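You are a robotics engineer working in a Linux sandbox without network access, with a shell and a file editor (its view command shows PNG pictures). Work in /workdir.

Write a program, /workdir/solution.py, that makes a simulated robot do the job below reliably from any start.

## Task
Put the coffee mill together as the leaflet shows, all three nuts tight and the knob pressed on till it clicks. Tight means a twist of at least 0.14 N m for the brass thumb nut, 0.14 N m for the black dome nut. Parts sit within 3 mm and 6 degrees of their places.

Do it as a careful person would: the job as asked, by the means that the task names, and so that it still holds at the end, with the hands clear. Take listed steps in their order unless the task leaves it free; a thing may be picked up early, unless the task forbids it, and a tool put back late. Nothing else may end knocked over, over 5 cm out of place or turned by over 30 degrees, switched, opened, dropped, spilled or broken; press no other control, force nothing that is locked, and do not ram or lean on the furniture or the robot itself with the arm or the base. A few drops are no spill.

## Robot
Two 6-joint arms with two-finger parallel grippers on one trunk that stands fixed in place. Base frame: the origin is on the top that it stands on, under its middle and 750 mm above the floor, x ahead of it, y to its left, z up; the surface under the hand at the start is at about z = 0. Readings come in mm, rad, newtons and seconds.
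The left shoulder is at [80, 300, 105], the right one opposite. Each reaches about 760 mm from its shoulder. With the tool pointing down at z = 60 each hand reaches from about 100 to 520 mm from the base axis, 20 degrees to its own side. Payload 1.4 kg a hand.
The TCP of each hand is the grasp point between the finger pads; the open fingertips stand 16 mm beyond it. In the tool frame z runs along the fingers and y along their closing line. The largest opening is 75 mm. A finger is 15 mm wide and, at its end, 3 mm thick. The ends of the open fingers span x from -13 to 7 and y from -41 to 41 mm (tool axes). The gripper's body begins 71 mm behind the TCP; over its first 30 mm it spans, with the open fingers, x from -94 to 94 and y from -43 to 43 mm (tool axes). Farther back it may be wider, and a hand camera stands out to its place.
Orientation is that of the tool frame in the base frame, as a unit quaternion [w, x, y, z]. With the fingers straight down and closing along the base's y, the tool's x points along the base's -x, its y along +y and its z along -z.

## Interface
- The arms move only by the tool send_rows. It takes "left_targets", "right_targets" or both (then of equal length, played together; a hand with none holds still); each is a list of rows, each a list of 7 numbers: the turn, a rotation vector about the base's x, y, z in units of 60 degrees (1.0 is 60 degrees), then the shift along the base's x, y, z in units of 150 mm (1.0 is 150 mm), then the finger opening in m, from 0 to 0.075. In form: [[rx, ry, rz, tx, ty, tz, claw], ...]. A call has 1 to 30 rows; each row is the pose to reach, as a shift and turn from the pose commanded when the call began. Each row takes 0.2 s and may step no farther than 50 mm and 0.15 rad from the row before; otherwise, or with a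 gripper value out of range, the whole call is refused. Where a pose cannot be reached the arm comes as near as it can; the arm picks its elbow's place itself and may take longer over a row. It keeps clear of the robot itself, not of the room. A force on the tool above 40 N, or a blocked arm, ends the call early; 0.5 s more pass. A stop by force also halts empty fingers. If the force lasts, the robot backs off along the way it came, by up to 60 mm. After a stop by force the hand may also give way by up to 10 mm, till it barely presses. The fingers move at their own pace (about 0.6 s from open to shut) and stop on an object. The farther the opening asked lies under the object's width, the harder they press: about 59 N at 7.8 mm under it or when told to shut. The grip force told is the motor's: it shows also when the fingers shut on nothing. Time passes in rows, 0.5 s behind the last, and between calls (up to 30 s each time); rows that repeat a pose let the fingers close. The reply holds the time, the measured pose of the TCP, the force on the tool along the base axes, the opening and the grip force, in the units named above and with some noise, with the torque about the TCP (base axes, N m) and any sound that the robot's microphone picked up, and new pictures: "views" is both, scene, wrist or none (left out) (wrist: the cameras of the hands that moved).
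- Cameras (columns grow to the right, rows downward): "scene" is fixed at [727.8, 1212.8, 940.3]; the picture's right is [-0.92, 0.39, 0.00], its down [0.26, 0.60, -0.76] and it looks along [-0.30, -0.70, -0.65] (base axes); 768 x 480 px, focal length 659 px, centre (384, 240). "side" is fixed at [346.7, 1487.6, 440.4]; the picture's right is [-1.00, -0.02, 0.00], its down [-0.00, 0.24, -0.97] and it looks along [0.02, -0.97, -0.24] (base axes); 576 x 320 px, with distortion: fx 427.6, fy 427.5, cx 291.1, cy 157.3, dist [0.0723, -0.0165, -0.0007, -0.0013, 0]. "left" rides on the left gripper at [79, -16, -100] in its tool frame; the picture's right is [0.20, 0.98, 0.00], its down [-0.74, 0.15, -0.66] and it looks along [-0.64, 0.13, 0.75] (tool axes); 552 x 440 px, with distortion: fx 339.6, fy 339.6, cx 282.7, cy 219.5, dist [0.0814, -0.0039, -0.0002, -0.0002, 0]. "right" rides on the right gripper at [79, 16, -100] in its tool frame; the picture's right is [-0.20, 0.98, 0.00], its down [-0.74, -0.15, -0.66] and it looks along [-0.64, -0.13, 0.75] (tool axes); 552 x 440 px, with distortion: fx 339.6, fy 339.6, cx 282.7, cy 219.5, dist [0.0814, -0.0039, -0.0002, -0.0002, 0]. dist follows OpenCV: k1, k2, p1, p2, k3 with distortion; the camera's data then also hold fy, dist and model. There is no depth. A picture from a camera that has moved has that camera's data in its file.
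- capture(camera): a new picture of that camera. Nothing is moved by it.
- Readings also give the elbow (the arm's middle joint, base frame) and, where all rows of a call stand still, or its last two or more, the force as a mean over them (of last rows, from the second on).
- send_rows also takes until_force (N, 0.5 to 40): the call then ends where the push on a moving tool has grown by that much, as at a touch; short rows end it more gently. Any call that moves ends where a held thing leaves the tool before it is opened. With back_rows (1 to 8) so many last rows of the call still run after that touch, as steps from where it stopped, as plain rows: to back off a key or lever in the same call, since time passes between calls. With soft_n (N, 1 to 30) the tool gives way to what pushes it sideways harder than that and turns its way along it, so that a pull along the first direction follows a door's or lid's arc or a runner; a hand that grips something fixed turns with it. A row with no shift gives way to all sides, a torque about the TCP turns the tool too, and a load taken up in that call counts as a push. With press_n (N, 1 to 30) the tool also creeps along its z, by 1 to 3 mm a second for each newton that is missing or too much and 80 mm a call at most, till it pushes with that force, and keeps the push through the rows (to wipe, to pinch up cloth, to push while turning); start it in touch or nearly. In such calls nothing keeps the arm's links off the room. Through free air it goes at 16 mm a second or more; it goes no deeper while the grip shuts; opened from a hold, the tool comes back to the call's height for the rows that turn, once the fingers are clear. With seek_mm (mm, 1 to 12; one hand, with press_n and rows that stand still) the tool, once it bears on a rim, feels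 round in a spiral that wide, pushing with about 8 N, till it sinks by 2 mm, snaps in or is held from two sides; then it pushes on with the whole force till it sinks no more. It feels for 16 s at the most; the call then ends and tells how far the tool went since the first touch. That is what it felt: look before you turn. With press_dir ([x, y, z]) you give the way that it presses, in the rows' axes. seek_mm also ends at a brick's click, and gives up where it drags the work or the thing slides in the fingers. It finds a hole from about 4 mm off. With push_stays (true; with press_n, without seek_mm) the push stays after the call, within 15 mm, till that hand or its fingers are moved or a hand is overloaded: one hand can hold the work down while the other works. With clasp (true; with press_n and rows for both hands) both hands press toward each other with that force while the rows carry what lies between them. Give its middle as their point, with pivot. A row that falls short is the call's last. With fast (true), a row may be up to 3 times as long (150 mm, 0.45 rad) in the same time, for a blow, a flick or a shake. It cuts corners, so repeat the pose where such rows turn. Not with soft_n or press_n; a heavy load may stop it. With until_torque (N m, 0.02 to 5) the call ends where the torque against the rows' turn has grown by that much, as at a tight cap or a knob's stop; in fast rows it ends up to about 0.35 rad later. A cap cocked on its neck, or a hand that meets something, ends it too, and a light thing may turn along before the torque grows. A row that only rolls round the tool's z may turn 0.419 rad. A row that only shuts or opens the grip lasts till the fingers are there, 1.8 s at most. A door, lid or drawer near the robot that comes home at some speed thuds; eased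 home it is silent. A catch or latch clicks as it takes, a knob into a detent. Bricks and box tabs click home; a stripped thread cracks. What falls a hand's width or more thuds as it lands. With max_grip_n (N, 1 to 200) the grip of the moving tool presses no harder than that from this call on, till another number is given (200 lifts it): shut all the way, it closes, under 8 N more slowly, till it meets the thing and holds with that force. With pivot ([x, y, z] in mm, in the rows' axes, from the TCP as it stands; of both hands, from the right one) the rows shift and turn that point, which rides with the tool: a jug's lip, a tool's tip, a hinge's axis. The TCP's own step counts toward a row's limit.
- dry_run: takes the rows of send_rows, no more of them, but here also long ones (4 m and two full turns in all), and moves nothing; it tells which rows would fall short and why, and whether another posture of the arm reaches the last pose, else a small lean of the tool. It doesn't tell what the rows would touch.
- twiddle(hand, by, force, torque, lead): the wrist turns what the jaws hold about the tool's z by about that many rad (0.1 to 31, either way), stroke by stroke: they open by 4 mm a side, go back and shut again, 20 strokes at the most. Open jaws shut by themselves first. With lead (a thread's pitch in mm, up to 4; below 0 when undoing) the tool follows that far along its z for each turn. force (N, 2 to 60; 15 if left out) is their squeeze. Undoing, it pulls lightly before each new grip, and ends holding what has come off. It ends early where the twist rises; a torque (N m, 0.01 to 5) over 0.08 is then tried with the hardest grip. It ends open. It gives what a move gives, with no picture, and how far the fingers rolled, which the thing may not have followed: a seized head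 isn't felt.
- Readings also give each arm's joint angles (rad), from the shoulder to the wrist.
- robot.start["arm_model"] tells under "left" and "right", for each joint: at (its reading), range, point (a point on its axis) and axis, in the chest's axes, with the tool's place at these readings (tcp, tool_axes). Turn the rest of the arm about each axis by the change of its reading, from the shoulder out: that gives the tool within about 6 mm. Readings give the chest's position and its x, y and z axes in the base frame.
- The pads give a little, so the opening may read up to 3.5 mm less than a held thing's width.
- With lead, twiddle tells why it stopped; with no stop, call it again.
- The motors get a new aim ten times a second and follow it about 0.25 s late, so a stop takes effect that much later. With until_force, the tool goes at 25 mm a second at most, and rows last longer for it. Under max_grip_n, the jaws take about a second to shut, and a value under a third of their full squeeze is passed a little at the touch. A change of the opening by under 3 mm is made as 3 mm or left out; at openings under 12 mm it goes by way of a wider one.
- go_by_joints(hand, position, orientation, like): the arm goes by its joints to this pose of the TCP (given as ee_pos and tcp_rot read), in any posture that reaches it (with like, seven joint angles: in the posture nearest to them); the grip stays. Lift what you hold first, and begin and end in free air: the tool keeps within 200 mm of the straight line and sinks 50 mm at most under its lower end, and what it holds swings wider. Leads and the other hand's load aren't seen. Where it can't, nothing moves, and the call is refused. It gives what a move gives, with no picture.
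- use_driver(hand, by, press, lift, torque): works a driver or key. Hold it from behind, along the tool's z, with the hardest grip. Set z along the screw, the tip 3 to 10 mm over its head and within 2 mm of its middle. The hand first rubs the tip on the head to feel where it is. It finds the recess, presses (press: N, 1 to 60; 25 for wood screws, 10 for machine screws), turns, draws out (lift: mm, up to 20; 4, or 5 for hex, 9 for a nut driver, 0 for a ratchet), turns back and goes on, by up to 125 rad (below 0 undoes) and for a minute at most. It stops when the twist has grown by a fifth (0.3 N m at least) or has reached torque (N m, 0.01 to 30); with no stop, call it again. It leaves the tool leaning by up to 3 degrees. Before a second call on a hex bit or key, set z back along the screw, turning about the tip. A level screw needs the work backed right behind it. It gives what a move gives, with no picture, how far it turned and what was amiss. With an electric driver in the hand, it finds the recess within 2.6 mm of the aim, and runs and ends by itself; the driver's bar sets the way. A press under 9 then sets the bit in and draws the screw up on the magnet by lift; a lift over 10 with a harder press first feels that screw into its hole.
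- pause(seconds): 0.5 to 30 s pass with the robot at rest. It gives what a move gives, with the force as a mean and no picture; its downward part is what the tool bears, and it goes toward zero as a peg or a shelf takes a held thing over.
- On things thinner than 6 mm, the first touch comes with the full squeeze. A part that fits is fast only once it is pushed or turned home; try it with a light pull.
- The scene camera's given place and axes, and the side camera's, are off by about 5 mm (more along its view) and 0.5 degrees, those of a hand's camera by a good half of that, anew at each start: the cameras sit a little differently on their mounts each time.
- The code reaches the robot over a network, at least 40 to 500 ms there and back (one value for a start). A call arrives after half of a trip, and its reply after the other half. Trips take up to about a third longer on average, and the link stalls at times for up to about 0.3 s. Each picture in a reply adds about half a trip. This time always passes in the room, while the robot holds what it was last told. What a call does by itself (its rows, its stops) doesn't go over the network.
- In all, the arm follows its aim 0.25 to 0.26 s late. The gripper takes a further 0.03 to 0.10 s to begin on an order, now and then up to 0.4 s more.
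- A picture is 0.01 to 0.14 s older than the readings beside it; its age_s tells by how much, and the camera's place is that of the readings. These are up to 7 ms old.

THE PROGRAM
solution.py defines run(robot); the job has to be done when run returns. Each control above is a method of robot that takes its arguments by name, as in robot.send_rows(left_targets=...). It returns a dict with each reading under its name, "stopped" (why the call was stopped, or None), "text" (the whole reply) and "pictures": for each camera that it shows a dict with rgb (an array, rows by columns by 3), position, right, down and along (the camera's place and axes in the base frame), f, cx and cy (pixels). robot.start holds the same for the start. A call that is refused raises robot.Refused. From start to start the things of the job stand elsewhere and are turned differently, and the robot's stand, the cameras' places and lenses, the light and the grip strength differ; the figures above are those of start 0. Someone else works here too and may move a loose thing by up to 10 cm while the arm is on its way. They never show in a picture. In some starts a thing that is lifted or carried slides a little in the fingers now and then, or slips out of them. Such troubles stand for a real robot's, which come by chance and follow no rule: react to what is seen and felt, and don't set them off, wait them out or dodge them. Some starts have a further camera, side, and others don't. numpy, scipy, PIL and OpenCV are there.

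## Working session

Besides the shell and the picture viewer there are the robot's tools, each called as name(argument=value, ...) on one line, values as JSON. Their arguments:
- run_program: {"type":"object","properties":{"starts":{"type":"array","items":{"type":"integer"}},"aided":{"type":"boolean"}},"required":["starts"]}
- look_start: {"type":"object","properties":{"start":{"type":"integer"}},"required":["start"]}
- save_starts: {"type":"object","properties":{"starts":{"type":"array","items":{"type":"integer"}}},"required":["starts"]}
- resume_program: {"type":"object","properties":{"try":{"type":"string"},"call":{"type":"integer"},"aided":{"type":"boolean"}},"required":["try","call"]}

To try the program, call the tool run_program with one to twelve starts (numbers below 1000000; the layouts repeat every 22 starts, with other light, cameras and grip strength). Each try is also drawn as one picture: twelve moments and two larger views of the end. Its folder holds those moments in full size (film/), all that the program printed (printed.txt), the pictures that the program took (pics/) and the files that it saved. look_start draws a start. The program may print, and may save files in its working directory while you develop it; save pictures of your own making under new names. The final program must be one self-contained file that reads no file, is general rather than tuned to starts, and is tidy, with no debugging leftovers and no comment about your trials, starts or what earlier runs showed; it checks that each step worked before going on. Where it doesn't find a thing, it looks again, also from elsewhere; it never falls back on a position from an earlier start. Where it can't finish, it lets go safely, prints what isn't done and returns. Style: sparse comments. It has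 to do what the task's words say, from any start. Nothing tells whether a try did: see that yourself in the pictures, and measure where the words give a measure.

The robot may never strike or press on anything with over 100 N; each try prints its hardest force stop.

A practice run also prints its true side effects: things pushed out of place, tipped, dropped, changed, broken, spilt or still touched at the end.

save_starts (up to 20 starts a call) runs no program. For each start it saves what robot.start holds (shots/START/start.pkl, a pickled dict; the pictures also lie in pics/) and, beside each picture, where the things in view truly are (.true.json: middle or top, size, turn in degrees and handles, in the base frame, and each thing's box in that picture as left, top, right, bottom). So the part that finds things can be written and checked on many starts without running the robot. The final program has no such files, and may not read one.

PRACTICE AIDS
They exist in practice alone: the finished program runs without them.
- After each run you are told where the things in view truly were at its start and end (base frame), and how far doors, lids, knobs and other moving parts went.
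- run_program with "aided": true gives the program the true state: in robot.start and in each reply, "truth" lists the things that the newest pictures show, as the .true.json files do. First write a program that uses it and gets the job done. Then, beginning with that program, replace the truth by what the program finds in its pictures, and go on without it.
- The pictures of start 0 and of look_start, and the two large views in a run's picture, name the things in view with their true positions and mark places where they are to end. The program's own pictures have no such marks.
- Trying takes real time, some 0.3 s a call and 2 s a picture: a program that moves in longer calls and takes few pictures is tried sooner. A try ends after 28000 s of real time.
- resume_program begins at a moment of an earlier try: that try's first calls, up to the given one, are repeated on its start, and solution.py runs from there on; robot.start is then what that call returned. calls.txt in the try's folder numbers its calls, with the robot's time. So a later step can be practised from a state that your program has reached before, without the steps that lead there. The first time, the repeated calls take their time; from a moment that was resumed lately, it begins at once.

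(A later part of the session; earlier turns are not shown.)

```bash
cd /workdir; cat src/75_planning.py | head -c 29000
```

```text
# ---------------------------------------------------------------- where parts are held and where they belong

TURNS = np.arange(24) * PI / 12


class Hold:
    """Where an upright part is pinched: fingertips down to `level`, across `width`, first opened by `gap` more.
    With a gap below zero the fingers go into a hollow and spread. A `spare` hold is for carrying only."""

    def __init__(self, level, width, headings=TURNS / DEG, at=(0, 0), gap=20, leans=range(-132, 133, 6), spare=False,
                 frame=np.eye(4)):
        self.level, self.width, self.at, self.spare, self.frame = level, width, at, spare, frame
        self.opening, self.shut = width + gap, 0.0 if gap > 0 else OPEN
        self.tools = [self.tool(heading * DEG, lean * DEG) for heading in headings for lean in leans]

    def tool(self, heading, lean):
        R = hand_turn(heading, lean)
        p = vec(*self.at, 0) - R @ PAD
        p[2] = self.level - min(R[2] @ (x, 0, TIP) for x in (-5.4, 5.9))
        return self.frame @ pose(p, R)


class Seat:
    """Where a part belongs on its parent. Along z of `frame` it is free above `clear`, may catch at the
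    `gates` and comes to rest or is let go at `rest`."""

    def __init__(self, parent, place, gates, clear, play, rest=0.0, lean=46, frame=np.eye(4), spot=(0, 0)):
        self.parent, self.place, self.gates, self.clear, self.play = parent, place, gates, clear, play
        self.rest, self.lean, self.frame, self.spot = rest, lean * DEG, frame, spot
        self.level = frame[2, 2] < 0.5

    def way(self, home):
        poses = [home @ self.frame @ pose((*self.spot, h)) @ inv(self.frame) for h in (self.rest, self.clear + 8)]
        return poses + [lifted(poses[-1], RISE)] * int(self.level)


RISE = 45.0
LYING = pose(R=[(0, 0, -1), (-1, 0, 0), (0, 1, 0)])
ACROSS = [h + d for h in (0, 180) for d in (0, 15, -15, 30, -30)]
HOLDS = {
    "body": [Hold(64, 28, gap=-16, leans=(16, 22, 28))],
    "drawer": [Hold(31, 7.9, (0, 180), (0, -3.95), 12)] + [
        Hold(22, 4.9, (90, 270), (x, 45), spare=True) for x in (-42, 42)],
    "ring": [Hold(14, 41.7, [h + d for h in (0, 180) for d in range(-45, 46, 15)])],
    "spindle": [Hold(50, 9.8)],
    "hopper": [Hold(36.5, 18.8, ACROSS, gap=16)] + [
        Hold(36.5, 3.1, (a - 90, a + 90), 38.5 * rz(a * DEG)[:2, 0], 16, range(30, 61, 6), True)
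        for a in (25, 40, 55, 125, 140, 155, 205, 220, 235, 305, 320, 335)],
    "nut": [Hold(4.5, 21.5, gap=16)],
    "lid": [Hold(7, 29.8)],
    "wheel": [Hold(1.5, 39)],
    "crank": [Hold(1, 23.3, (0, 15, -15, 180, 165, 195), gap=16), Hold(11, 5.9, at=(CRANK, 0), spare=True)] + [
        Hold(1, 14, (0, 180), (x, 0), 16, spare=True) for x in (35, 58)],
    "dome": [Hold(2.5, 21.4)],
    "knob": [Hold(22, 28.6), Hold(-6, 40, (0, 180), (0, 20), 16, range(-42, 49, 6), True, LYING)],
}
PUSHER = Hold(13, 0, (), (0, -31))
SEATS = {
    "drawer": Seat("body", (0, FRONT, SILL), [107.4], 109, 1.5, 38, 31, frame=pose((0, 107.35, 0)) @ FORWARD, spot=(0, 4.5)),
    "ring": Seat("body", (0, 0, POCKET), [14], 14, 1.0, 6),
    "spindle": Seat("body", (0, 0, POCKET), [8], 30, 0.6),
    "hopper": Seat("body", (0, 0, PLATE), [54.5, 41.9, 33.5, 17, 8], 91, 0.8),
    "nut 1": Seat("body", (STUD, STUD, PLATE + EAR), [12.5], 13, 0.8, 6.3),
    "nut 2": Seat("body", (-STUD, -STUD, PLATE + EAR), [12.5], 13, 0.8, 6.3),
    "lid": Seat("spindle", (0, 0, 60), [45, 32.4, 24], 45, 0.6),
    "wheel": Seat("spindle", (0, 0, 74), [31, 18.4, 10], 31, 0.8),
    "crank": Seat("spindle", (0, 0, 84), [21, 8.4], 21, 0.6),
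    "dome": Seat("spindle", (0, 0, 91.4), [13.6], 14, 0.8, 6.7),
    "knob": Seat("crank", (CRANK, 0, 7.4), [15.8], 16, 0.6, 10, 31),
}
STAND = Seat("block", (0, 0, 14), [8], 10, 0.6)
LOOSE = {"spindle": spread(0.3, (0.3, 0.3, 12)), "crank": about((19, 0, 0), spread(0.8, (2, 4, 5)))}
FOOT = (-70, -70), (70, 70)
LANE = (-52, -212), (52, -65)


class Move:
    """An arm, how it holds a thing (G: the tool in the thing's axes) and the pose that the thing is to get."""

    def __init__(self, arm, thing, hold, G, goal):
        self.arm, self.thing, self.hold, self.G, self.goal = arm, thing, hold, G, goal


def filled(P):
    """Points all over the convex figure that the points P span on the table."""
    corners = P[ConvexHull(P[:, :2]).vertices, :2]
    rim = np.vstack([np.linspace(a, b, math.ceil(norm(b - a) / 10), endpoint=False)
                     for a, b in zip(corners, np.roll(corners, -1, 0))])
    rim = rim[np.unique(np.round(rim / 7), axis=0, return_index=True)[1]]
    return np.vstack([rim.mean(0) + (rim[::k] - rim.mean(0)) * s for k, s in ((1, 1), (2, 0.65), (4, 0.3))])


def corners_of(rectangle):
    return np.array([(x, y, 0) for x, _ in rectangle for _, y in rectangle], float)


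def gaps(poses, rectangle, P):
    """For each pose, how far the points P stay outside a rectangle in its axes."""
    Q = (P - poses[:, None, :2, 3]) @ poses[:, :2, :2]
    return np.linalg.norm(np.maximum(np.maximum(rectangle[0] - Q, Q - rectangle[1]), 0), axis=2).min(1)


def longest_run(good):
    """Indices of the longest unbroken stretch of a ring of flags, counting down."""
    n = len(good)
    runs = ([*itertools.takewhile(lambda i: good[i], ((k - j) % n for j in range(n)))] for k in range(n))
    return max(runs, key=len)


class Planner:
    def __init__(self, world):
        self.world, self.site, self.whim = world, None, 0.0
        self.holds = {kind: [hold for hold in holds for _ in hold.tools] for kind, holds in HOLDS.items()}
        self.tools = {kind: np.array([G for hold in holds for G in hold.tools]) for kind, holds in HOLDS.items()}
        self.spare = {kind: np.array([hold.spare for hold in holds]) for kind, holds in self.holds.items()}
        self.feet = np.vstack([circle(r, 40, *a.base[:2, 3]) for a in world.arms for r in (100, 60)] + [circle(60, 30)])

    def on_table(self, poses, rectangle):
        P = (poses[:, None, :2, :2] @ corners_of(rectangle)[:, :2, None])[..., 0] + poses[:, None, :2, 3]
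        return np.all(self.world.beyond_table(P) < 10, 1)

    def outline(self, thing):
        return filled(apply(thing.T, thing.solid.hull))

    def home(self, name, site=None):
        """Where a part will be, with the body at its site and the crank as the leaflet has it."""
        if name == "body":
            return self.site if site is None else site
        return self.home(SEATS[name].parent, site) @ pose(SEATS[name].place)

    def homes(self, thing):
        seat, turns = SEATS[thing.name], thing.solid.turns or 24
        parent = self.world[seat.parent]
        T = parent.T @ pose(seat.place) if parent.done else self.home(thing.name)
        turns = (4 if parent.done else 24) if thing.name == "crank" else turns
        return [T @ flat(0, 0, 2 * PI * k / turns) for k in range(turns)]

    # ------------------------------------------------------------ carrying a part

    def ease(self, arm, thing, ways, seat=None, grips=slice(None)):
        """The cost of each grip (columns) for taking a thing through each list of poses (rows)."""
        ways, tools = np.asarray(ways), self.tools[thing.kind][grips]
        if len(ways) > 1 and len(ways) * len(tools) > 20000:
            return np.vstack([self.ease(arm, thing, half, seat, grips) for half in np.array_split(ways, 2)])
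        T = ways[:, :, None] @ tools
        lean, spare = np.arccos(np.clip(-T[..., 2, 2], -1, 1)), self.spare[thing.kind][grips]
        camera = T[..., :3, :] @ (87, 0, -107, 1) - arm.base[:3, 3] * (1, 1, 0)
        fine = (lean < seat.lean) & ~spare if seat else lean < 62 * DEG
        fine &= (np.abs(T[..., 2, 1]) < 0.2) & (T[..., 2, :] @ (-94, 0, -62, 1) > 2) & (camera[..., 2] > 21)
        fine &= np.hypot(camera[..., 0], camera[..., 1]) > 85
        cost = np.full(fine.shape, np.inf)
        cost[fine] = arm.strain(arm.backward(T[fine])) + 0.6 * lean[fine] ** 2
        return cost.max(1) + 0.5 * spare

    def passage(self, arm, thing, way, grip, obstacles):
        """Joint values for a grip along a list of poses, if the open hand has room there; else None."""
        G, opening = self.tools[thing.kind][grip], self.holds[thing.kind][grip].opening
        path = [arm.solve(T @ G, 0.03) for T in [way[0], lifted(way[0], 15), *way[1:]]]
        if any(q is None for q in path) or self.world.room(arm, path, opening, None, obstacles, -2, True) < 0.5:
            return None
        if thing.name != "body" and self.world.room(arm, path[:2], opening, None, [(thing.solid, way[0])], -2, True) < -0.5:
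            return None
        return path

    def takes(self, arm, thing, skip=(), most=40):
        """The easiest grips by which an arm can take a thing where it lies: {grip: (cost, joint values)}."""
        way = [thing.T, lifted(thing.T, self.rise(thing))]
        cost, obstacles = self.ease(arm, thing, [way])[0], self.world.obstacles(skip=[thing, *skip])
        cost, found = cost + self.whim * self.world.rng.random(len(cost)), {}
        for grip in np.argsort(cost)[:np.isfinite(cost).sum()]:
            path = self.passage(arm, thing, way, grip, obstacles) if len(found) < most else None
            if path:
                found[grip] = cost[grip], path
        return found

    def rise(self, thing):
        """How far a thing has to be lifted to come free."""
        seat = SEATS.get(thing.name)
        if seat and not seat.level and thing.parent is self.world[seat.parent]:
            return max(20.0, seat.clear + 8 - (thing.node.T[2, 3] - seat.place[2]))
        return RISE

    def choose(self, thing, goals, ways, extra, seat=None):
        """The cheapest move that takes a thing through one of the ways."""
        options, obstacles = [], self.world.obstacles(skip=[thing])
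        takes = {arm: self.takes(arm, thing, most=150) for arm in self.world.arms}
        for arm, found in takes.items():
            grips = list(found)
            cost = 2 * self.ease(arm, thing, ways, seat, grips) + [found[g][0] for g in grips] + extra[:, None]
            order = np.argsort(cost, None)[:min(1500, np.isfinite(cost).sum())]
            options += [(cost[k, n], arm, k, grips[n]) for k, n in zip(*np.unravel_index(order, cost.shape))]
        barred = set()
        for _, arm, k, grip in sorted(options, key=lambda o: o[0]):
            G, hold = self.tools[thing.kind][grip], self.holds[thing.kind][grip]
            key = arm, *np.round((ways[k][0] @ G)[:3].ravel() * 20)
            if key in barred or (arm, grip) in barred:
                continue
            path = self.passage(arm, thing, ways[k], grip, obstacles)
            if path and not arm.allowed(takes[arm][grip][1][::-1], hold.opening):
                barred.add((arm, grip))
            elif path and arm.allowed(path[::-1], hold.opening):
                return Move(arm, thing, hold, G, goals[k])
            else:
                barred.add(key)
        return None

    def to_seat(self, thing):
        seat, homes = SEATS[thing.name], self.homes(thing)
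        extra = np.zeros(len(homes))
        if thing.name == "crank":
            toward = bearing(self.world.right.base[:3, 3] - homes[0][:3, 3])
            extra += [abs(wrap(yaw_of(T) - toward)) < 50 * DEG for T in homes]
        move = self.choose(thing, homes, np.array([seat.way(T) for T in homes]), extra, seat)
        if move:
            move.goal = inv(self.world[seat.parent].T) @ move.goal
        return move

    def to_spot(self, thing, shun=None):
        """A move to a free spot of the table from which the thing is easier to fit."""
        world, seat = self.world, SEATS[thing.name]
        taken = [self.outline(t) for t in world.things.values() if t.known and t is not thing and not t.done]
        taken += [self.feet, filled(apply(self.site, corners_of(FOOT)))]
        if not world["drawer"].done and thing.name != "drawer":
            taken.append(filled(apply(self.site, corners_of(LANE) * (0.8, 1, 1))))
        if shun:
            taken += [circle(r, 30, *shun.middle[:2]) for r in (40, 80)]
        attitudes = [np.eye(4)] * (thing.name != "spindle")
        if tilt_of(thing.T) > 150 * DEG:
            attitudes = [thing.solid.resting(0, 0, ry(PI / 2))]
        elif tilt_of(thing.T) > 20 * DEG:
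            attitudes.append(shifted(thing.T, thing.middle * (-1, -1, 0)))
        gives = {arm: self.ease(arm, thing, [seat.way(T) for T in self.homes(thing)], seat).min(0)
                 for arm in world.arms}
        goals, extra = [], []
        for attitude in attitudes:
            shape = apply(attitude, thing.solid.hull)[:, :2]
            rectangle = shape.min(0), shape.max(0)
            spots = np.array([flat(x, y, yaw) for x in range(60, 520, 30) for y in range(-210, 720, 30) for yaw in TURNS])
            spots = spots[self.on_table(spots, rectangle)]
            gap = np.concatenate([gaps(s, rectangle, np.vstack(taken)) for s in np.array_split(spots, 12)])
            cost = (np.maximum(55 - gap, 0) / 30) ** 2 + np.linalg.norm(spots[:, :3, 3] - thing.middle, axis=1) / 1500
            ways = np.stack([spots @ attitude, lifted(spots @ attitude, RISE)], 1)[gap > 12]
            stands = tilt_of(attitude) < 20 * DEG
            promise = np.full(len(ways), np.inf)
            for arm, give in gives.items():
                then = 2 * give
                if not stands and goals:
                    some = np.array(goals[:400])
                    then = np.minimum(then, 3 + self.ease(arm, thing, np.stack([some, lifted(some, RISE)], 1)).min(0))
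                grips = np.argsort(then)[:min(150 if stands else 400, np.isfinite(then).sum())]
                if len(grips) and len(ways):
                    promise = np.minimum(promise, (self.ease(arm, thing, ways, grips=grips) + then[grips]).min(1))
            cost = cost[gap > 12] + np.minimum(promise, 15) + 0.3 * world.rng.random(len(ways))
            cost[np.abs(ways[:, 0] - thing.T)[:, :3].reshape(-1, 12) @ np.tile((20, 20, 20, 1), 3) < 60] += 15
            best = np.argsort(cost)[:1200]
            goals, extra = goals + list(ways[best, 0]), extra + list(cost[best])
        if not goals:
            return None
        ways = np.stack([goals, lifted(goals, RISE)], 1)
        return self.choose(thing, goals, ways, np.array(extra))

    def loose(self):
        return [t for t in self.world.things.values() if t.known and t.name in SEATS and not t.parent]

    def can_take(self, thing, skip):
        return any(arm.allowed(path[::-1], self.holds[thing.kind][grip].opening) for arm in self.world.arms
                   for grip, (_, path) in self.takes(arm, thing, skip, 12).items())

    def to_clear(self, thing, possible):
        """A move that takes away a neighbour without which something is possible."""
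        near = [t for t in self.loose() if t is not thing and norm(t.middle - thing.middle) < 320]
        near.sort(key=lambda t: norm(t.middle - thing.middle))
        skips = [[t] for t in near] + [near[:n] for n in range(2, len(near) + 1)]
        for skip in skips if not possible(thing, ()) and possible(thing, near) else ():
            for other in skip if possible(thing, skip) else ():
                move = self.to_spot(other, thing)
                if move:
                    return move
        return None

    # ------------------------------------------------------------ pushing a part

    def remoteness(self, point):
        return min(norm((point - arm.base[:3, 3])[:2]) for arm in self.world.arms)

    def slides(self, thing, skip):
        """Ways to push a thing over or to a better place, best first: direction, distance, the pusher's height."""
        world, outline, options = self.world, self.outline(thing), []
        if thing.name in ("hopper", "ring") and abs(thing.T[2, 2]) < 0.5:
            options.append((-1, -unit(thing.T[:3, 2] * (1, 1, 0)), 0.8 * thing.top, 0.72 * thing.top))
        others = [t for t in world.things.values() if t.known and not t.parent and t not in (thing, *skip)]
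        taken = np.vstack([self.feet, *map(self.outline, others)])
        for way, far in itertools.product([rz(turn)[:, 0] for turn in TURNS], (45, 75, 110)):
            gap, end = [cdist(outline + way[:2] * d, taken).min() for d in np.linspace(0, far, 6)], shifted(thing.T, way * far)
            if min(gap[1:]) > min(gap[0] - 2, 12) and world.beyond_table(outline + way[:2] * far).max() < 10:
                cost = min(6, *(self.ease(arm, thing, [[end, lifted(end, RISE)]]).min() for arm in world.arms))
                cost += (max(70 - gap[-1], 0) / 30) ** 2 + max(self.remoteness(thing.middle + way * far) - 500, 0) / 30
                options.append((cost + self.whim * world.rng.random(), way, far, 0.0))
        return [option[1:] for option in sorted(options, key=lambda o: o[0])]

    def pushers(self, thing, way, height):
        """Arms, openings and tool poses that put a fingertip, or the end of a held part, behind a thing."""
        world, sides = self.world, ConvexHull(self.outline(thing)).equations
        size = np.min(-(sides[:, :2] @ thing.middle[:2] + sides[:, 2]) / np.maximum(sides[:, :2] @ -way[:2], 1e-6))
        for arm, lean, bank, wide in itertools.product(world.arms, range(-18, 76, 3), (0, 90, -90), (False, True)):
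            width, load = arm.width if arm.held else OPEN * wide, world.carried(arm)
            if wide and (load or not bank or lean < 40):
                continue
            R = hand_turn(bearing(thing.middle - arm.base[:3, 3]), lean * DEG, bank * DEG)
            P = apply(load[1], load[0].skin) if load else np.vstack([(SKIN + (0, width / 2, 0)) * (1, s, 1) for s in (1, -1)])
            P = P @ R.T
            for margin in (24, 16, 8):
                T = pose(thing.middle - way * (size + margin) - P[P[:, 2] < P[:, 2].min() + 2].mean(0), R)
                T[2, 3] = height + 3 * bool(load) - P[:, 2].min()
                q = arm.solve(T, 0.01)
                if q is not None:
                    gap = world.room(arm, [q], width, load, [(thing.solid, thing.T)], -20, True)
                    yield abs(lean) - 0.5 * margin + 2 * max(5 - gap, 0) + width / 20, arm, width, T, size + margin

    def nudging(self, thing, skip=()):
        """An arm, its opening, a tool pose behind a thing and the push that makes it easier to take; or None."""
        world = self.world
        for way, far, height in self.slides(thing, skip)[:15]:
            for _, arm, width, T, lap in sorted(self.pushers(thing, way, height), key=lambda o: o[0])[:40]:
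                poses = [lifted(T, RISE)] + [shifted(T, way * d) for d in np.linspace(0, lap + far, 6)]
                path, load = [arm.solve(P, 0.01) for P in poses], world.carried(arm)
                if all(q is not None for q in path) and world.room(arm, path, width, load, [], -2, True) > 0:
                    obstacles = world.obstacles(arm, [thing, *skip])
                    if world.room(arm, path, width, load, obstacles, -20, True) > 5 and arm.allowed(path, width):
                        return arm, width, T, way * (lap + far)
        return None

    def pushing(self, drawer, only=None):
        """An arm and its tool poses (above, before the knob, with the drawer shut) to push the drawer in."""
        world, options = self.world, []
        home, obstacles = world["body"].T @ pose(SEATS["drawer"].place), world.obstacles(skip=[drawer])
        before = home @ pose((0, min(0, (inv(home) @ drawer.T)[1, 3]) - 12, 0))
        for arm, heading, lean in itertools.product([only] if only else world.arms, (0, PI), range(-24, 37, 6)):
            G = turned(PUSHER.tool(heading, lean * DEG), vec(10 * DEG, 0, 0), vec(0, -31, 13))
            poses = [lifted(before @ G, RISE), before @ G, home @ G]
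            path = [arm.solve(T, 0.05) for T in poses]
            if all(q is not None for q in path) and world.room(arm, path, 0, None, obstacles, alone=True) > 2:
                options.append((max(arm.strain(q) for q in path) + (lean * DEG) ** 2, arm, poses))
        if not options:
            raise Stuck("the drawer cannot be pushed in")
        return min(options, key=lambda o: o[0])[1:]

    # ------------------------------------------------------------ turning a nut

    def mill(self, site, names=("body", "drawer", "spindle", "hopper")):
        """What stands in the way of the hands once the mill is built up at a site."""
        world = self.world
        return ([(world[n].solid, self.home(n, site)) for n in names] +
                [(world[n].solid, world[n].T) for n in ("easel", "block") if world[n].known])

    def circles(self, arm, thing, axis, obstacles):
        """For some leans: the grip, and joint values at every turn about a nut where the open hand has room."""
        hold = HOLDS[thing.kind][0]
        for lean in (8, 16, 24, 32, 40):
            G, ring = lifted(hold.tool(0, lean * DEG), 2.5 * (thing.kind == "dome")), []
            for turn in np.arange(48) * PI / 24:
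                q, above = (arm.solve(axis @ flat(0, 0, turn, height) @ G, 0.05) for height in (0, 8))
                free = q is not None and above is not None
                free = free and self.world.room(arm, [q], hold.width + 12, None, obstacles, alone=True) > 2
                ring.append(q if free else None)
            yield G, ring

    def posts(self, arm, axis, obstacles, crank):
        """Tool poses (outside, inside the crank's circle) in which shut fingers bar the crank's way."""
        toward = bearing(arm.base[:3, 3] - axis[:3, 3])
        for side, lean in itertools.product(np.arange(-60, 61, 15) * DEG, (50 * DEG, 65 * DEG, 80 * DEG)):
            out, R = rz(toward + side)[:, 0], hand_turn(toward + side + PI, lean)
            poses = [pose(axis[:3, 3] + out * r - 24 * UP - R @ (5.9, 0, TIP), R) for r in (115, 70)]
            path = [arm.solve(T, 0.05) for T in poses]
            if crank is not None and abs(wrap(toward + side - crank)) < 25 * DEG or any(q is None for q in path):
                continue
            if self.world.room(arm, path, 0, None, obstacles, alone=True) > 8:
                yield poses, outer_balls(arm, path[1], 0), float(arm.strain(path[1]))

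    def turning(self, thing, site, obstacles, crank=None):
        """How to turn a nut: (worth, arm, grip, stroke as (from, to), the other hand's post), or None."""
        axis, options = self.home(thing.name, site), []
        for arm in self.world.arms:
            if options and max(o[0] for o in options) > 90 * DEG:
                break
            posts, extra = [(None, None, 0)], []
            if thing.name == "dome":
                posts = list(self.posts(self.world.other(arm), axis, obstacles, crank))
                extra = [(self.world.solids["sweep"], self.home("crank", site))]
            for G, ring in self.circles(arm, thing, axis, obstacles + extra) if posts else ():
                hands = [q is not None and outer_balls(arm, q, 35) for q in ring]
                for post, shape, strain in posts:
                    run = longest_run([h is not False and (post is None or apart(h, shape) > 16) for h in hands])
                    span = (len(run) - 1) * PI / 24
                    if span > 45 * DEG:
                        worth = min(span, 170 * DEG) + 0.8 * (-G[2, 2] - 1) - 0.2 * strain
                        options.append((worth, arm, G, (run[0] * PI / 24, run[0] * PI / 24 - span), post))
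        return max(options, key=lambda o: o[0], default=None)

    # ------------------------------------------------------------ the body's site

    def level_way(self, arm, body, G, goal, obstacles):
        """Joint values that lift the body, carry it upright to a pose and hold it above that."""
        def polar(T):
            d = T[:3, 3] - arm.base[:3, 3]
            return vec(bearing(d), math.hypot(d[0], d[1]), wrap(yaw_of(T @ G @ pose(R=DOWN)) - bearing(d)))

        start, end, load = polar(body.T), polar(goal), (body, inv(G))
        n = 2 + int(np.abs((end - start) * (300, 1, 100)).max() / 15)
        best, most = None, 8.0
        for bulge, rise in itertools.product((0, 50, -50, 100, 160), (60, 75, 45, 90, 32)):
            stations = start + np.outer(np.linspace(0, 1, n), end - start)
            stations[:, 1] += bulge * np.sin(np.linspace(0, PI, n))
            poses = (flat(*(arm.base[:2, 3] + far * rz(swing)[:2, 0]), swing + turn - yaw_of(G @ pose(R=DOWN)), rise)
                     for swing, far, turn in stations)
            path = list(itertools.takewhile(lambda q: q is not None, (arm.solve(T @ G, 0.03) for T in poses)))
            room = self.world.room(arm, path, 15, load, obstacles, alone=True) if len(path) == n else 0
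            if room > 14:
                return path
            if room > most:
                best, most = path, room
        return best

    def to_site(self, site, skip=()):
        """A move of the body to a site, with its way; or None."""
        body = self.world["body"]
        obstacles = self.world.obstacles(skip=[body, *skip])
        for arm in self.world.arms:
            for grip in self.takes(arm, body, skip):
                G = self.tools["body"][grip]
                if self.passage(arm, body, [site, lifted(site, RISE)], grip, obstacles):
                    move = Move(arm, body, HOLDS["body"][0], G, site)
                    move.path = self.level_way(arm, body, G, site, obstacles)
                    if move.path:
                        return move
        return None

    def in_the_way(self, sites, moved):
        """For each loose part, at which of the sites it would have to be cleared away, and how near it is."""
        for thing in self.loose():
            foot, lane = (gaps(sites, rectangle, self.outline(thing)) for rectangle in (FOOT, LANE))
            yield thing, moved & (foot < 22) | (lane < 10) & (thing.name != "drawer"), foot

    def workable(self, site):
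        """Whether the steps that need most room can be done at a site."""
        world, obstacles = self.world, self.mill(site, ["body"])
        drawer, seat = world["drawer"], SEATS["drawer"]
        way = seat.way(self.home("drawer", site))
        if not any(self.passage(arm, drawer, way, grip, obstacles) for arm in world.arms
                   for grip in np.flatnonzero(np.isfinite(self.ease(arm, drawer, [way], seat)[0]))):
            return False
        plans = (self.turning(world[name], site, self.mill(site)) for name in ("dome", "nut 1", "nut 2"))
        return all(plan and plan[0] > 65 * DEG for plan in plans)

    def choose_site(self):
        """Choose where the mill is built: both arms reach it there and the drawer has room to go in."""
        world, body, left = self.world, self.world["body"], self.world.left
        sites = np.array([flat(*body.T[:2, 3], yaw_of(body.T))] + [
            flat(*(left.base[:2, 3] + far * rz(swing * DEG)[:2, 0]), yaw)
            for far in range(240, 390, 20) for swing in range(-78, 19, 4) for yaw in TURNS])
        moved = np.arange(len(sites)) > 0
        cost = moved * 3 + np.linalg.norm(sites[:, :3, 3] - body.T[:3, 3], axis=1) / 400
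        cost += (np.maximum(np.linalg.norm(sites[:, :3, 3] - world.right.base[:3, 3], axis=1) - 600, 0) / 90) ** 2
        cost += (np.maximum(275 - np.linalg.norm(sites[:, :2, 3] - left.base[:2, 3], axis=1), 0) / 35) ** 2
        fixed = np.vstack([self.feet] + [self.outline(world[n]) for n in ("easel", "block") if world[n].known])
        cost[(gaps(sites, LANE, fixed) < 10) | moved & ((gaps(sites, FOOT, fixed) < 22) | ~self.on_table(sites, FOOT))] = np.inf
        for thing, blocks, gap in self.in_the_way(sites, moved):
            cost += np.where(blocks, 2 + (thing.solid.radius > 60), np.maximum(45 - gap, 0) / 45)
        sites, moved, cost = (a[np.isfinite(cost)] for a in (sites, moved, cost))
        for name, weight in (("drawer", 0.7), ("hopper", 0.3), ("knob", 0.7)):
            seat, thing = SEATS[name], world[name]
            ways = sites[:, None] @ np.array(seat.way(self.home(name, np.eye(4))))
            relays = [1.5 * np.isinf(self.ease(arm, thing, [[thing.T]])) * (name == "drawer") for arm in world.arms]
            cost += np.min([weight * self.ease(arm, thing, ways, seat) + relay + (arm is not left)
                            for arm, relay in zip(world.arms, relays)], (0, 2))
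        lifts = [self.ease(arm, body, np.stack([sites, lifted(sites, RISE)], 1)) +
                 self.ease(arm, body, [[body.T, lifted(body.T, 32)]]) for arm in world.arms]
        cost += np.where(moved, 0.3 * np.min(lifts, (0, 2)), 0)
        for _ in range(40):
            k = np.argmin(cost)
            if not np.isfinite(cost[k]):
                break
            blockers = [thing for thing, blocks, _ in self.in_the_way(sites[[k]], moved[[k]]) if blocks[0]]
            alike = (np.linalg.norm(sites[:, :3, 3] - sites[k, :3, 3], axis=1) < 30) & (sites[:, :3, 0] @ sites[k, :3, 0] > 0.9)
            if (not moved[k] or self.to_site(sites[k], blockers)) and self.workable(sites[k]):
                self.site = 
```

```bash
cd /workdir; tail -n 8 src/75_planning.py; cat src/78_finder.py; cat dev/F0.py dev/x10.py
```

```text
            if (not moved[k] or self.to_site(sites[k], blockers)) and self.workable(sites[k]):
                self.site = sites[k]
                return bool(moved[k])
            cost[alike] += 1.5
            cost[k] = np.inf
        raise Stuck("there is no room to build the mill")


# ---------------------------------------------------------------- looking for what is lost

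SURE = 0.45
ON_BLOCK = spread((0.4, 0.4, 0.1), (0.5, 0.5, 3))
CLAMPED = spread(0.6, (1, 1, 5))
ASIDE = (1.1, -0.5), (-0.4, 0.8), (2.1, -1.6)


class Finder:
    """Finds things in pictures of the whole table and makes sure of each from close by."""

    def __init__(self, world):
        self.world, self.tried, self.views, eye = world, [], [], world.scene.T
        self.centre = eye[:3, 3] - eye[:3, 2] * eye[2, 3] / eye[2, 2]

    def lost(self):
        return [t for t in self.world.things.values() if not t.known]

    def survey(self):
        self.find_lost()
        self.square(self.world["body"])
        self.face(self.world["body"])

    def find_lost(self):
        world, self.tried, self.views = self.world, [], []
        for thing in self.lost():
            seats = [SEATS[thing.name]] * (2 + 2 * thing.done) if thing.name in SEATS else []
            seats += [STAND] * (thing.name == "spindle")
            if thing.hint is not None and not thing.known and not any(self.in_seat(thing, seat) for seat in seats):
                self.inspect(thing, thing.hint, 150)
        for n, view in enumerate(self.overviews() if self.lost() else ()):
            self.follow_up(view, n)
            if not self.lost():
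                return
        if self.lost():
            raise Stuck("not found: " + ", ".join(t.name for t in self.lost()))

    def overviews(self):
        """The scene camera's pictures with the arms swung aside, the close ones taken so far, then patch by patch."""
        world = self.world
        for swings in ASIDE:
            for arm, swing in zip(world.arms, swings):
                world.travel(arm, RAISED + (swing, 0, 0, 0, 0, 0), False)
            yield View(world, Picture(world.robot.capture(camera="scene")["pictures"]["scene"]))
        yield from self.views[:]
        patches = np.array([(x, y, 0) for x in np.arange(-3, 4) * 190 for y in np.arange(-3, 4) * 190]) + self.centre
        patches = patches[world.beyond_table(patches) < 170] if world["easel"].known else []
        near = next((t.hint for t in self.lost() if t.hint is not None), self.centre)
        for patch in sorted(patches, key=lambda p: norm(p - near)):
            arm = self.approach(patch, -UP, 340, world.things.values())
            if arm:
                yield View(world, world.snap(arm), arm)

    def follow_up(self, view, n):
        """Inspect the places where a picture seems to show lost things; the later it is, the less sure they may be."""
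        world = self.world
        if not world["easel"].known:
            fits = view.boards(world["easel"], self.centre, 560, 8)
            if not fits or fits[0].worth < 0.6 - 0.2 * min(n, 2):
                return
            self.note(world["easel"], fits[0], view.source())
        for thing in self.lost():
            if thing.known or thing.name == "spindle" and not world["block"].known:
                continue
            centre = world["body"].middle if world["body"].known else self.centre
            fits = view.sightings(thing, centre, 450 if thing.name == "body" else 680, 6)
            for fit in fits:
                fit.worth -= max(norm(fit.spot - centre) - 450, 0) / 1000
            for fit in sorted(fits, key=lambda f: -f.worth)[:3]:
                if fit.worth > max(0.3 - 0.06 * n, 0.15) and not thing.known and self.vacant(thing, fit.spot):
                    self.inspect(thing, fit.spot, 70)
            if thing.known and not view.arm:
                world.measure(view.pic, view.source, thing)

    def vacant(self, thing, spot):
        return all(t.solid.distance(apply(inv(t.T), [spot]))[0] > 6 for t in self.world.things.values()
                   if t.known and not t.on(thing))

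    def approach(self, point, wish, far, skip=()):
        """Bring a hand's camera before a point. Gives the arm, or None."""
        world = self.world
        for arm in sorted(world.arms, key=lambda a: norm(point - a.base[:3, 3]) - 250 * (a is world.left)):
            if norm(point - arm.base[:3, 3]) < 950:
                world.park(world.other(arm))
                q = world.vantage(arm, point, wish, far, skip)
                if q is not None:
                    world.travel(arm, q)
                    return arm
        return None

    def inspect(self, thing, spot, reach):
        """Look at a place from close by, and again from elsewhere as long as something like the thing shows there."""
        if any(other is thing and norm(spot - place) < 30 for other, place in self.tried):
            return
        self.tried.append((thing, spot))
        start, slant = self.world.rng.uniform(0, 2 * PI), 0.4 if thing.hint is None else 0.9
        for n in range(4):
            arm = self.approach(spot, rz(start + 2.4 * n) @ (slant, 0, -1), 150 + reach / 2 + thing.solid.radius,
                                [t for t in self.world.things.values() if t.on(thing)])
            fit = arm and self.recognise(arm, thing, spot, reach, SURE - 0.03 * n)
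            if thing.known or not fit or fit.worth < 0.18 + 0.05 * n:
                return
            spot, reach = fit.spot, 70

    def recognise(self, arm, thing, spot, reach, sure):
        """Note the lost things that fit near a spot better than any like them. Gives the sought one's best fit."""
        world = self.world
        pic = world.snap(arm)
        for other in world.near(spot) + [world["easel"]]:
            world.measure(pic, arm.camera, other, arm)
        view, kinds = View(world, pic, arm), {}
        self.views += [view] * (len(self.views) < 12)
        for other in sorted(world.things.values(), key=lambda t: (t is not thing, t.known)):
            searched = other.hint is not None or other.name not in ("spindle", "easel")
            if other is thing or searched and not other.done and 0.45 < other.solid.radius / thing.solid.radius < 2.2:
                kinds.setdefault(other.kind, other)
        fits, taken, rest = [(fit, t) for t in kinds.values() for fit in view.closely(t, spot, reach)], [], []
        for fit, other in sorted(fits, key=lambda f: -f[0].worth - 0.002 * f[1].solid.radius):
            if any(norm(fit.spot - p) < r for p, r in taken) or not self.vacant(other, fit.spot):
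                continue
            if fit.worth > sure:
                taken.append((fit.spot, other.solid.radius))
                if not other.known:
                    self.note(other, fit, arm.camera())
                    if other.name == "block" and not world["spindle"].known:
                        self.mount_spindle(pic, arm)
            elif other is thing:
                rest.append(fit)
        return best_of(rest)

    def note(self, thing, fit, camera):
        if thing.name == "body" and thing.hint is not None:
            thing.lay(flat(*fit.place[:2, 3], yaw_of(thing.T) + wrap(yaw_of(fit.place) - yaw_of(thing.T), PI / 2)), 10)
        else:
            thing.lay(fit.place, 40)
            self.world.belief.update(camera.inverse() @ thing.tool(), fit.T, *fit.blunted())
        self.world.mark_table()

    def mount_spindle(self, pic, arm):
        spindle, block = self.world["spindle"], self.world["block"]
        spindle.put(pose(STAND.place), ON_BLOCK, block, ON_BLOCK)
        if not self.world.measure(pic, arm.camera, spindle, arm, need=0.45):
            spindle.lose(block.middle)

    def square(self, body):
        """Give the body a quarter turn in the belief if its studs and notches show better that way."""
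        world, marks = self.world, []
        arm = self.approach(apply(body.T, PLATE * UP), -UP, 240, [body])
        pic = arm and world.snap(arm)
        fit = arm and world.sight(pic, arm, body)
        if not fit:
            body.lose(body.middle)
            body.hint = None
            raise Stuck("the body cannot be made out")
        for T in (fit.T, fit.T @ flat(0, 0, PI / 2)):
            line = Outline(pic, body.solid, T, world.screens(arm.camera().T, arm, body), 1500)
            inner = (line.P[:, 2] > POCKET) & (np.abs(line.P[:, :2]).max(1) < 58)
            marks.append(line.weight[inner] @ (line.equations(T, 1.5)[2][inner] - 0.35))
        if marks[1] > marks[0]:
            self.turn(body, PI / 2)

    def turn(self, body, angle):
        self.world.belief.assign(body.node, body.node.value() @ flat(0, 0, angle))
        self.world.belief.loosen(body.node, ON_TABLE)

    def face(self, body):
        """Turn the body round in the belief if the wall with the dark opening proves to be the other one."""
        world, votes = self.world, []
        strips = np.array([[(s * x, 0, z) for s in (1, -1) for x in xs for z in (32, 38, 44)]
                           for xs in ((50, 53, 56), (38, 40.5, 43))], float)
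        for side in (-1, 1, -1, 1):
            out = body.T[:3, 1] * side
            arm = len(votes) < 2 and self.approach(apply(body.T, (0, 75 * side, 35)), -out - 0.9 * UP, 230)
            if arm:
                pic = world.snap(arm)
                fit = world.sight(pic, arm, body)
                P = strips + (0, 65 * side, 0)
                if fit and unit(inv(fit.T)[:3, 3] - P[0, 0])[1] * side > 0.3:
                    C = apply(fit.T, P)
                    seen = pic.within(pic.project(C))
                    for solid, T, grow in world.screens(arm.camera().T, arm, body):
                        seen &= ~solid.hides(apply(inv(T), C.reshape(-1, 3)), inv(T)[:3, 3], grow).reshape(seen.shape)
                    if seen.sum(1).min() > 6:
                        light = pic.sample(pic.tone, pic.project(C)).mean(2)
                        votes.append(side * (light[0, seen[0]].mean() - light[1, seen[1]].mean() - 0.12))
        if not votes:
            raise Stuck("the body's front cannot be made out")
        if sum(votes) > 0:
            self.turn(body, PI)

    def in_seat(self, thing, seat):
        """Look for a part in a seat and on the way into it."""
        world, parent = self.world, self.world[seat.parent]
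        if not parent.known or not parent.done and seat is not STAND:
            return False
        spot = apply(parent.T @ pose(seat.place), thing.solid.middle * (thing.name != "crank"))
        if norm((thing.hint - spot)[:2]) > 40 + thing.solid.radius:
            return False
        out = parent.T[:3, 1] if seat.level else rz(world.rng.uniform(0, 2 * PI))[:, 0]
        mill = [t for t in world.things.values() if t.on(parent.root) or t.on(thing)]
        arm = self.approach(spot, 0.6 * out - UP, 160 + 1.5 * thing.solid.radius, mill)
        if not arm:
            return False
        pic, found, crank = world.snap(arm), [], thing.name == "crank"
        world.sight(pic, arm, parent.root)
        U, A, clamped = arm.camera().inverse() @ parent.tool(), adjoint(seat.frame), crank and world["dome"].fast
        loose = CLAMPED if clamped else A @ spread((1.5, 1.5, 6), (3, 3, 6)) @ A.T
        screens = world.screens(arm.camera().T, arm, thing)
        for height, turn in itertools.product(np.arange(0, 1 if clamped else seat.gates[0], 11), TURNS if crank else [0]):
            V = U @ (pose(seat.place) @ seat.frame @ flat(0, 0, turn, height) @ inv(seat.frame))
            fit = locate(pic, thing.solid, V.T, world.belief.spread(V) + loose, screens, world.rng)
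            if fit and fit.part > 0.3 + 0.2 * crank and fit.score > (SEEN + 0.1) * thing.solid.crisp:
                found.append((fit.score - 0.004 * fit.surprise, inv(U.T) @ fit.T))
        if found:
            T = max(found, key=lambda f: f[0])[1]
            if clamped:
                thing.put(pose(seat.place, rz(yaw_of(T))), spread(0.4, (1, 1, 2)), parent, CLAMPED)
            else:
                thing.put(T, spread(1.0, 2.0), parent, LOOSE.get(thing.name, spread(1.0, 2.0)))
        return bool(found)


# ---- stub finder (truth) and tracing
def tr(cls,name,show=lambda s,r,*a,**k:''):
    f=getattr(cls,name)
    def g(s,*a,**k):
        r=f(s,*a,**k)
        try: x=show(s,r,*a,**k)
        except Exception as e: x='?'+repr(e)
        if x is not None: P_(' ',name,x)
        return r
    setattr(cls,name,g)
def pol(w,T): d=T[:3,3]-w.left.base[:3,3];return '%d/%d/%d'%(math.hypot(*d[:2]),bearing(d)/DEG,yaw_of(T)/DEG)
def mv(m): return m and '%s %s w%.0f lean%.0f q%s'%(m.thing.name,m.arm.name,m.hold.width,math.acos(-m.G[2,2])/DEG,m.arm.solve(m.thing.T@m.G,0))
tr(Planner,'to_seat',lambda s,r,t:mv(r) or 'none '+t.name)
tr(Planner,'to_spot',lambda s,r,t,*a:r and mv(r)+' to '+pol(s.world,r.goal)+' tilt%d'%(tilt_of(r.goal)/DEG) or 'none '+t.name)
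tr(Planner,'choose_site',lambda s,r:(r,pol(s.world,s.world['body'].T),pol(s.world,s.site)))
tr(Job,'take',lambda s,r,m:(r,m.thing.name,m.arm.width,'level %.1f/%.1f'%(min(apply(inv(m.hold.frame)@inv(m.thing.T)@m.arm.T,[(-5.4,0,TIP),(5.9,0,TIP)])[:,2]),m.hold.level),'call',s.world.robot.n,'t',s.world.robot.last['time_s'],versus(s.world,m.thing.name)))
tr(Planner,'nudging',lambda s,r,t,*a:r and (t.name,pol(s.world,t.T),r[0].name,r[1],'lean',math.acos(-r[2][2,2])/DEG,r[2][:3,3],r[3]))
tr(Job,'put',lambda s,r,m:(m.thing.name,f6(twist(m.goal,m.thing.T)).round(1),versus(s.world,m.thing.name)))
tr(Job,'seated',lambda s,r,a,t,*k:(r,t.name,t.node.T[:3,3]-SEATS[t.name].place,'tilt %.1f'%(tilt_of(t.node.T)/DEG),versus(s.world,t.name)))
tr(Fitting,'sink',lambda s,r,h:'%.1f %s F%s'%(h,f6(s.offset()).round(1),s.arm.force))
tr(Fitting,'peck',lambda s,r,g:(g,r,f6(s.offset()).round(1)))
tr(Fitting,'press',lambda s,r:(s.snapped(),f6(s.offset()).round(1)))
tr(Turning,'stroke',lambda s,r,a,b,f,*k,**kk:'%d>%d at %d f%s %s tq %.2f h%.1f w%.1f'%(a/DEG,b/DEG,s.at/DEG,f,r,s.arm.torque[2],s.height,s.arm.width))
tr(Fitting,'rub',lambda s,r,g,*a:(g,r,f6(s.offset()).round(1)))
tr(Turning,'tighten',lambda s,r:(r,s.thing.name,s.arm.name,s.G[2,2]))
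def truth_of(w,t,m):
    c=[x for x in w.robot.truth or [] if TRUE.get(x['name'])==t.kind];x=min(c,key=lambda x:norm(x['centre']-m),default=None)
    return x and ((m-x['centre']).round(0),x['yaw'],x['tilt'])
tr(Finder,'note',lambda s,r,t,f,c:(t.name,'worth %.2f'%f.worth,t.middle.round(0),'yaw %.0f tilt %.0f'%(yaw_of(t.T)/DEG,tilt_of(t.T)/DEG),truth_of(s.world,t,t.middle)))
tr(Finder,'inspect',lambda s,r,t,p,*a:None if t.known else ('NOTHING',t.name,p.round(0),truth_of(s.world,t,p),s.world.robot.n))
tr(Finder,'turn',lambda s,r,t,a:a)
tr(Finder,'recognise',lambda s,r,a,t,*k:None if t.known else (t.name,r and round(r.worth,2),s.world.robot.n))
tr(Finder,'face',lambda s,r,t:('yaw %.0f'%(yaw_of(t.T)/DEG),truth_of(s.world,t,t.middle)))
tr(Finder,'in_seat',lambda s,r,t,st:r and (t.name,t.node.T[:3,3]-st.place,yaw_of(t.node.T)/DEG) or None)
tr(Finder,'follow_up',lambda s,r,v,n:(n,[t.name for t in s.lost()],s.world.robot.n,'real %.0f'%(time.time()-s.world.robot.t0)))
tr(Job,'point_crank',lambda s,r:s.crank_error()/DEG)
tr(Job,'swing_crank',lambda s,r,*a:s.crank_error()/DEG)
tr(Thing,'lose',lambda s,r,p:('LOST',s.name,p.round(0)))
def ck(w,name,job):
    S=dict(n=w.robot.n,cov=w.belief.cov,nodes=[(n.T,n.total) for n in w.belief.nodes],site=job.planner.site,table=w.table,fast={k:(t.fast,t.hint) for k,t in w.things.items()},
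      things={k:(t.parent and t.parent.name,t.known,t.done,t.slack) for k,t in w.things.items()},
      arms=[(a.q,a.aim,a.bias,a.visited,a.opening,a.held and a.held.name,(a.held_width,a.load)) for a in w.arms])
    pickle.dump(S,open('ck_%s.pkl'%name.replace(' ',''),'wb'));save_arm(); P_('== CK',name,'call',w.robot.n,'t',w.robot.last['time_s'],'real %.0f'%(time.time()-w.robot.t0))
def make_job(robot,path=None):
    if path:
        w=restore(robot,path);S=pickle.load(open(path,'rb'));job=Job.__new__(Job);job.world=w;job.planner=Planner(w);job.finder=Finder(w);job.planner.site,w.table=S['site'],S['table'];job.undo={};job.troubles=job.pointings=0;job.surveyed=True;w.wake=lambda a:None
        for k,(f,h) in S.get('fast',{}).items(): w[k].fast,w[k].hint=f,h
    else:
        pickle.dump(robot.start,open('start.pkl','wb'));job=Job(Proxy(robot))
    return job
advance0=Job.advance
def advance(s):
    w=s.world
    if not hasattr(s,'ck0'): s.ck0=1;ck(w,'survey',s)
    n=next((n for n in ('body',*SEATS) if not w[n].done),'end');r=advance0(s);ck(w,n,s);return r
Job.advance=advance
def attempt(s,action):
    import traceback
    try: action();return True
    except (Stuck,s.world.robot.Refused) as e:
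        P_('!! TROUBLE',repr(e),'call',s.world.robot.n,' '.join(f.name for f in traceback.extract_tb(e.__traceback__) if f.name not in('g','attempt')));print(e);return False
Job.attempt=attempt
def run(robot):
    job=make_job(robot,globals().get('RESUME'))
    try: job.run()
    finally: save_arm()
    P_('crank error',job.crank_error()/DEG);print('t',job.world.robot.last['time_s'])
```

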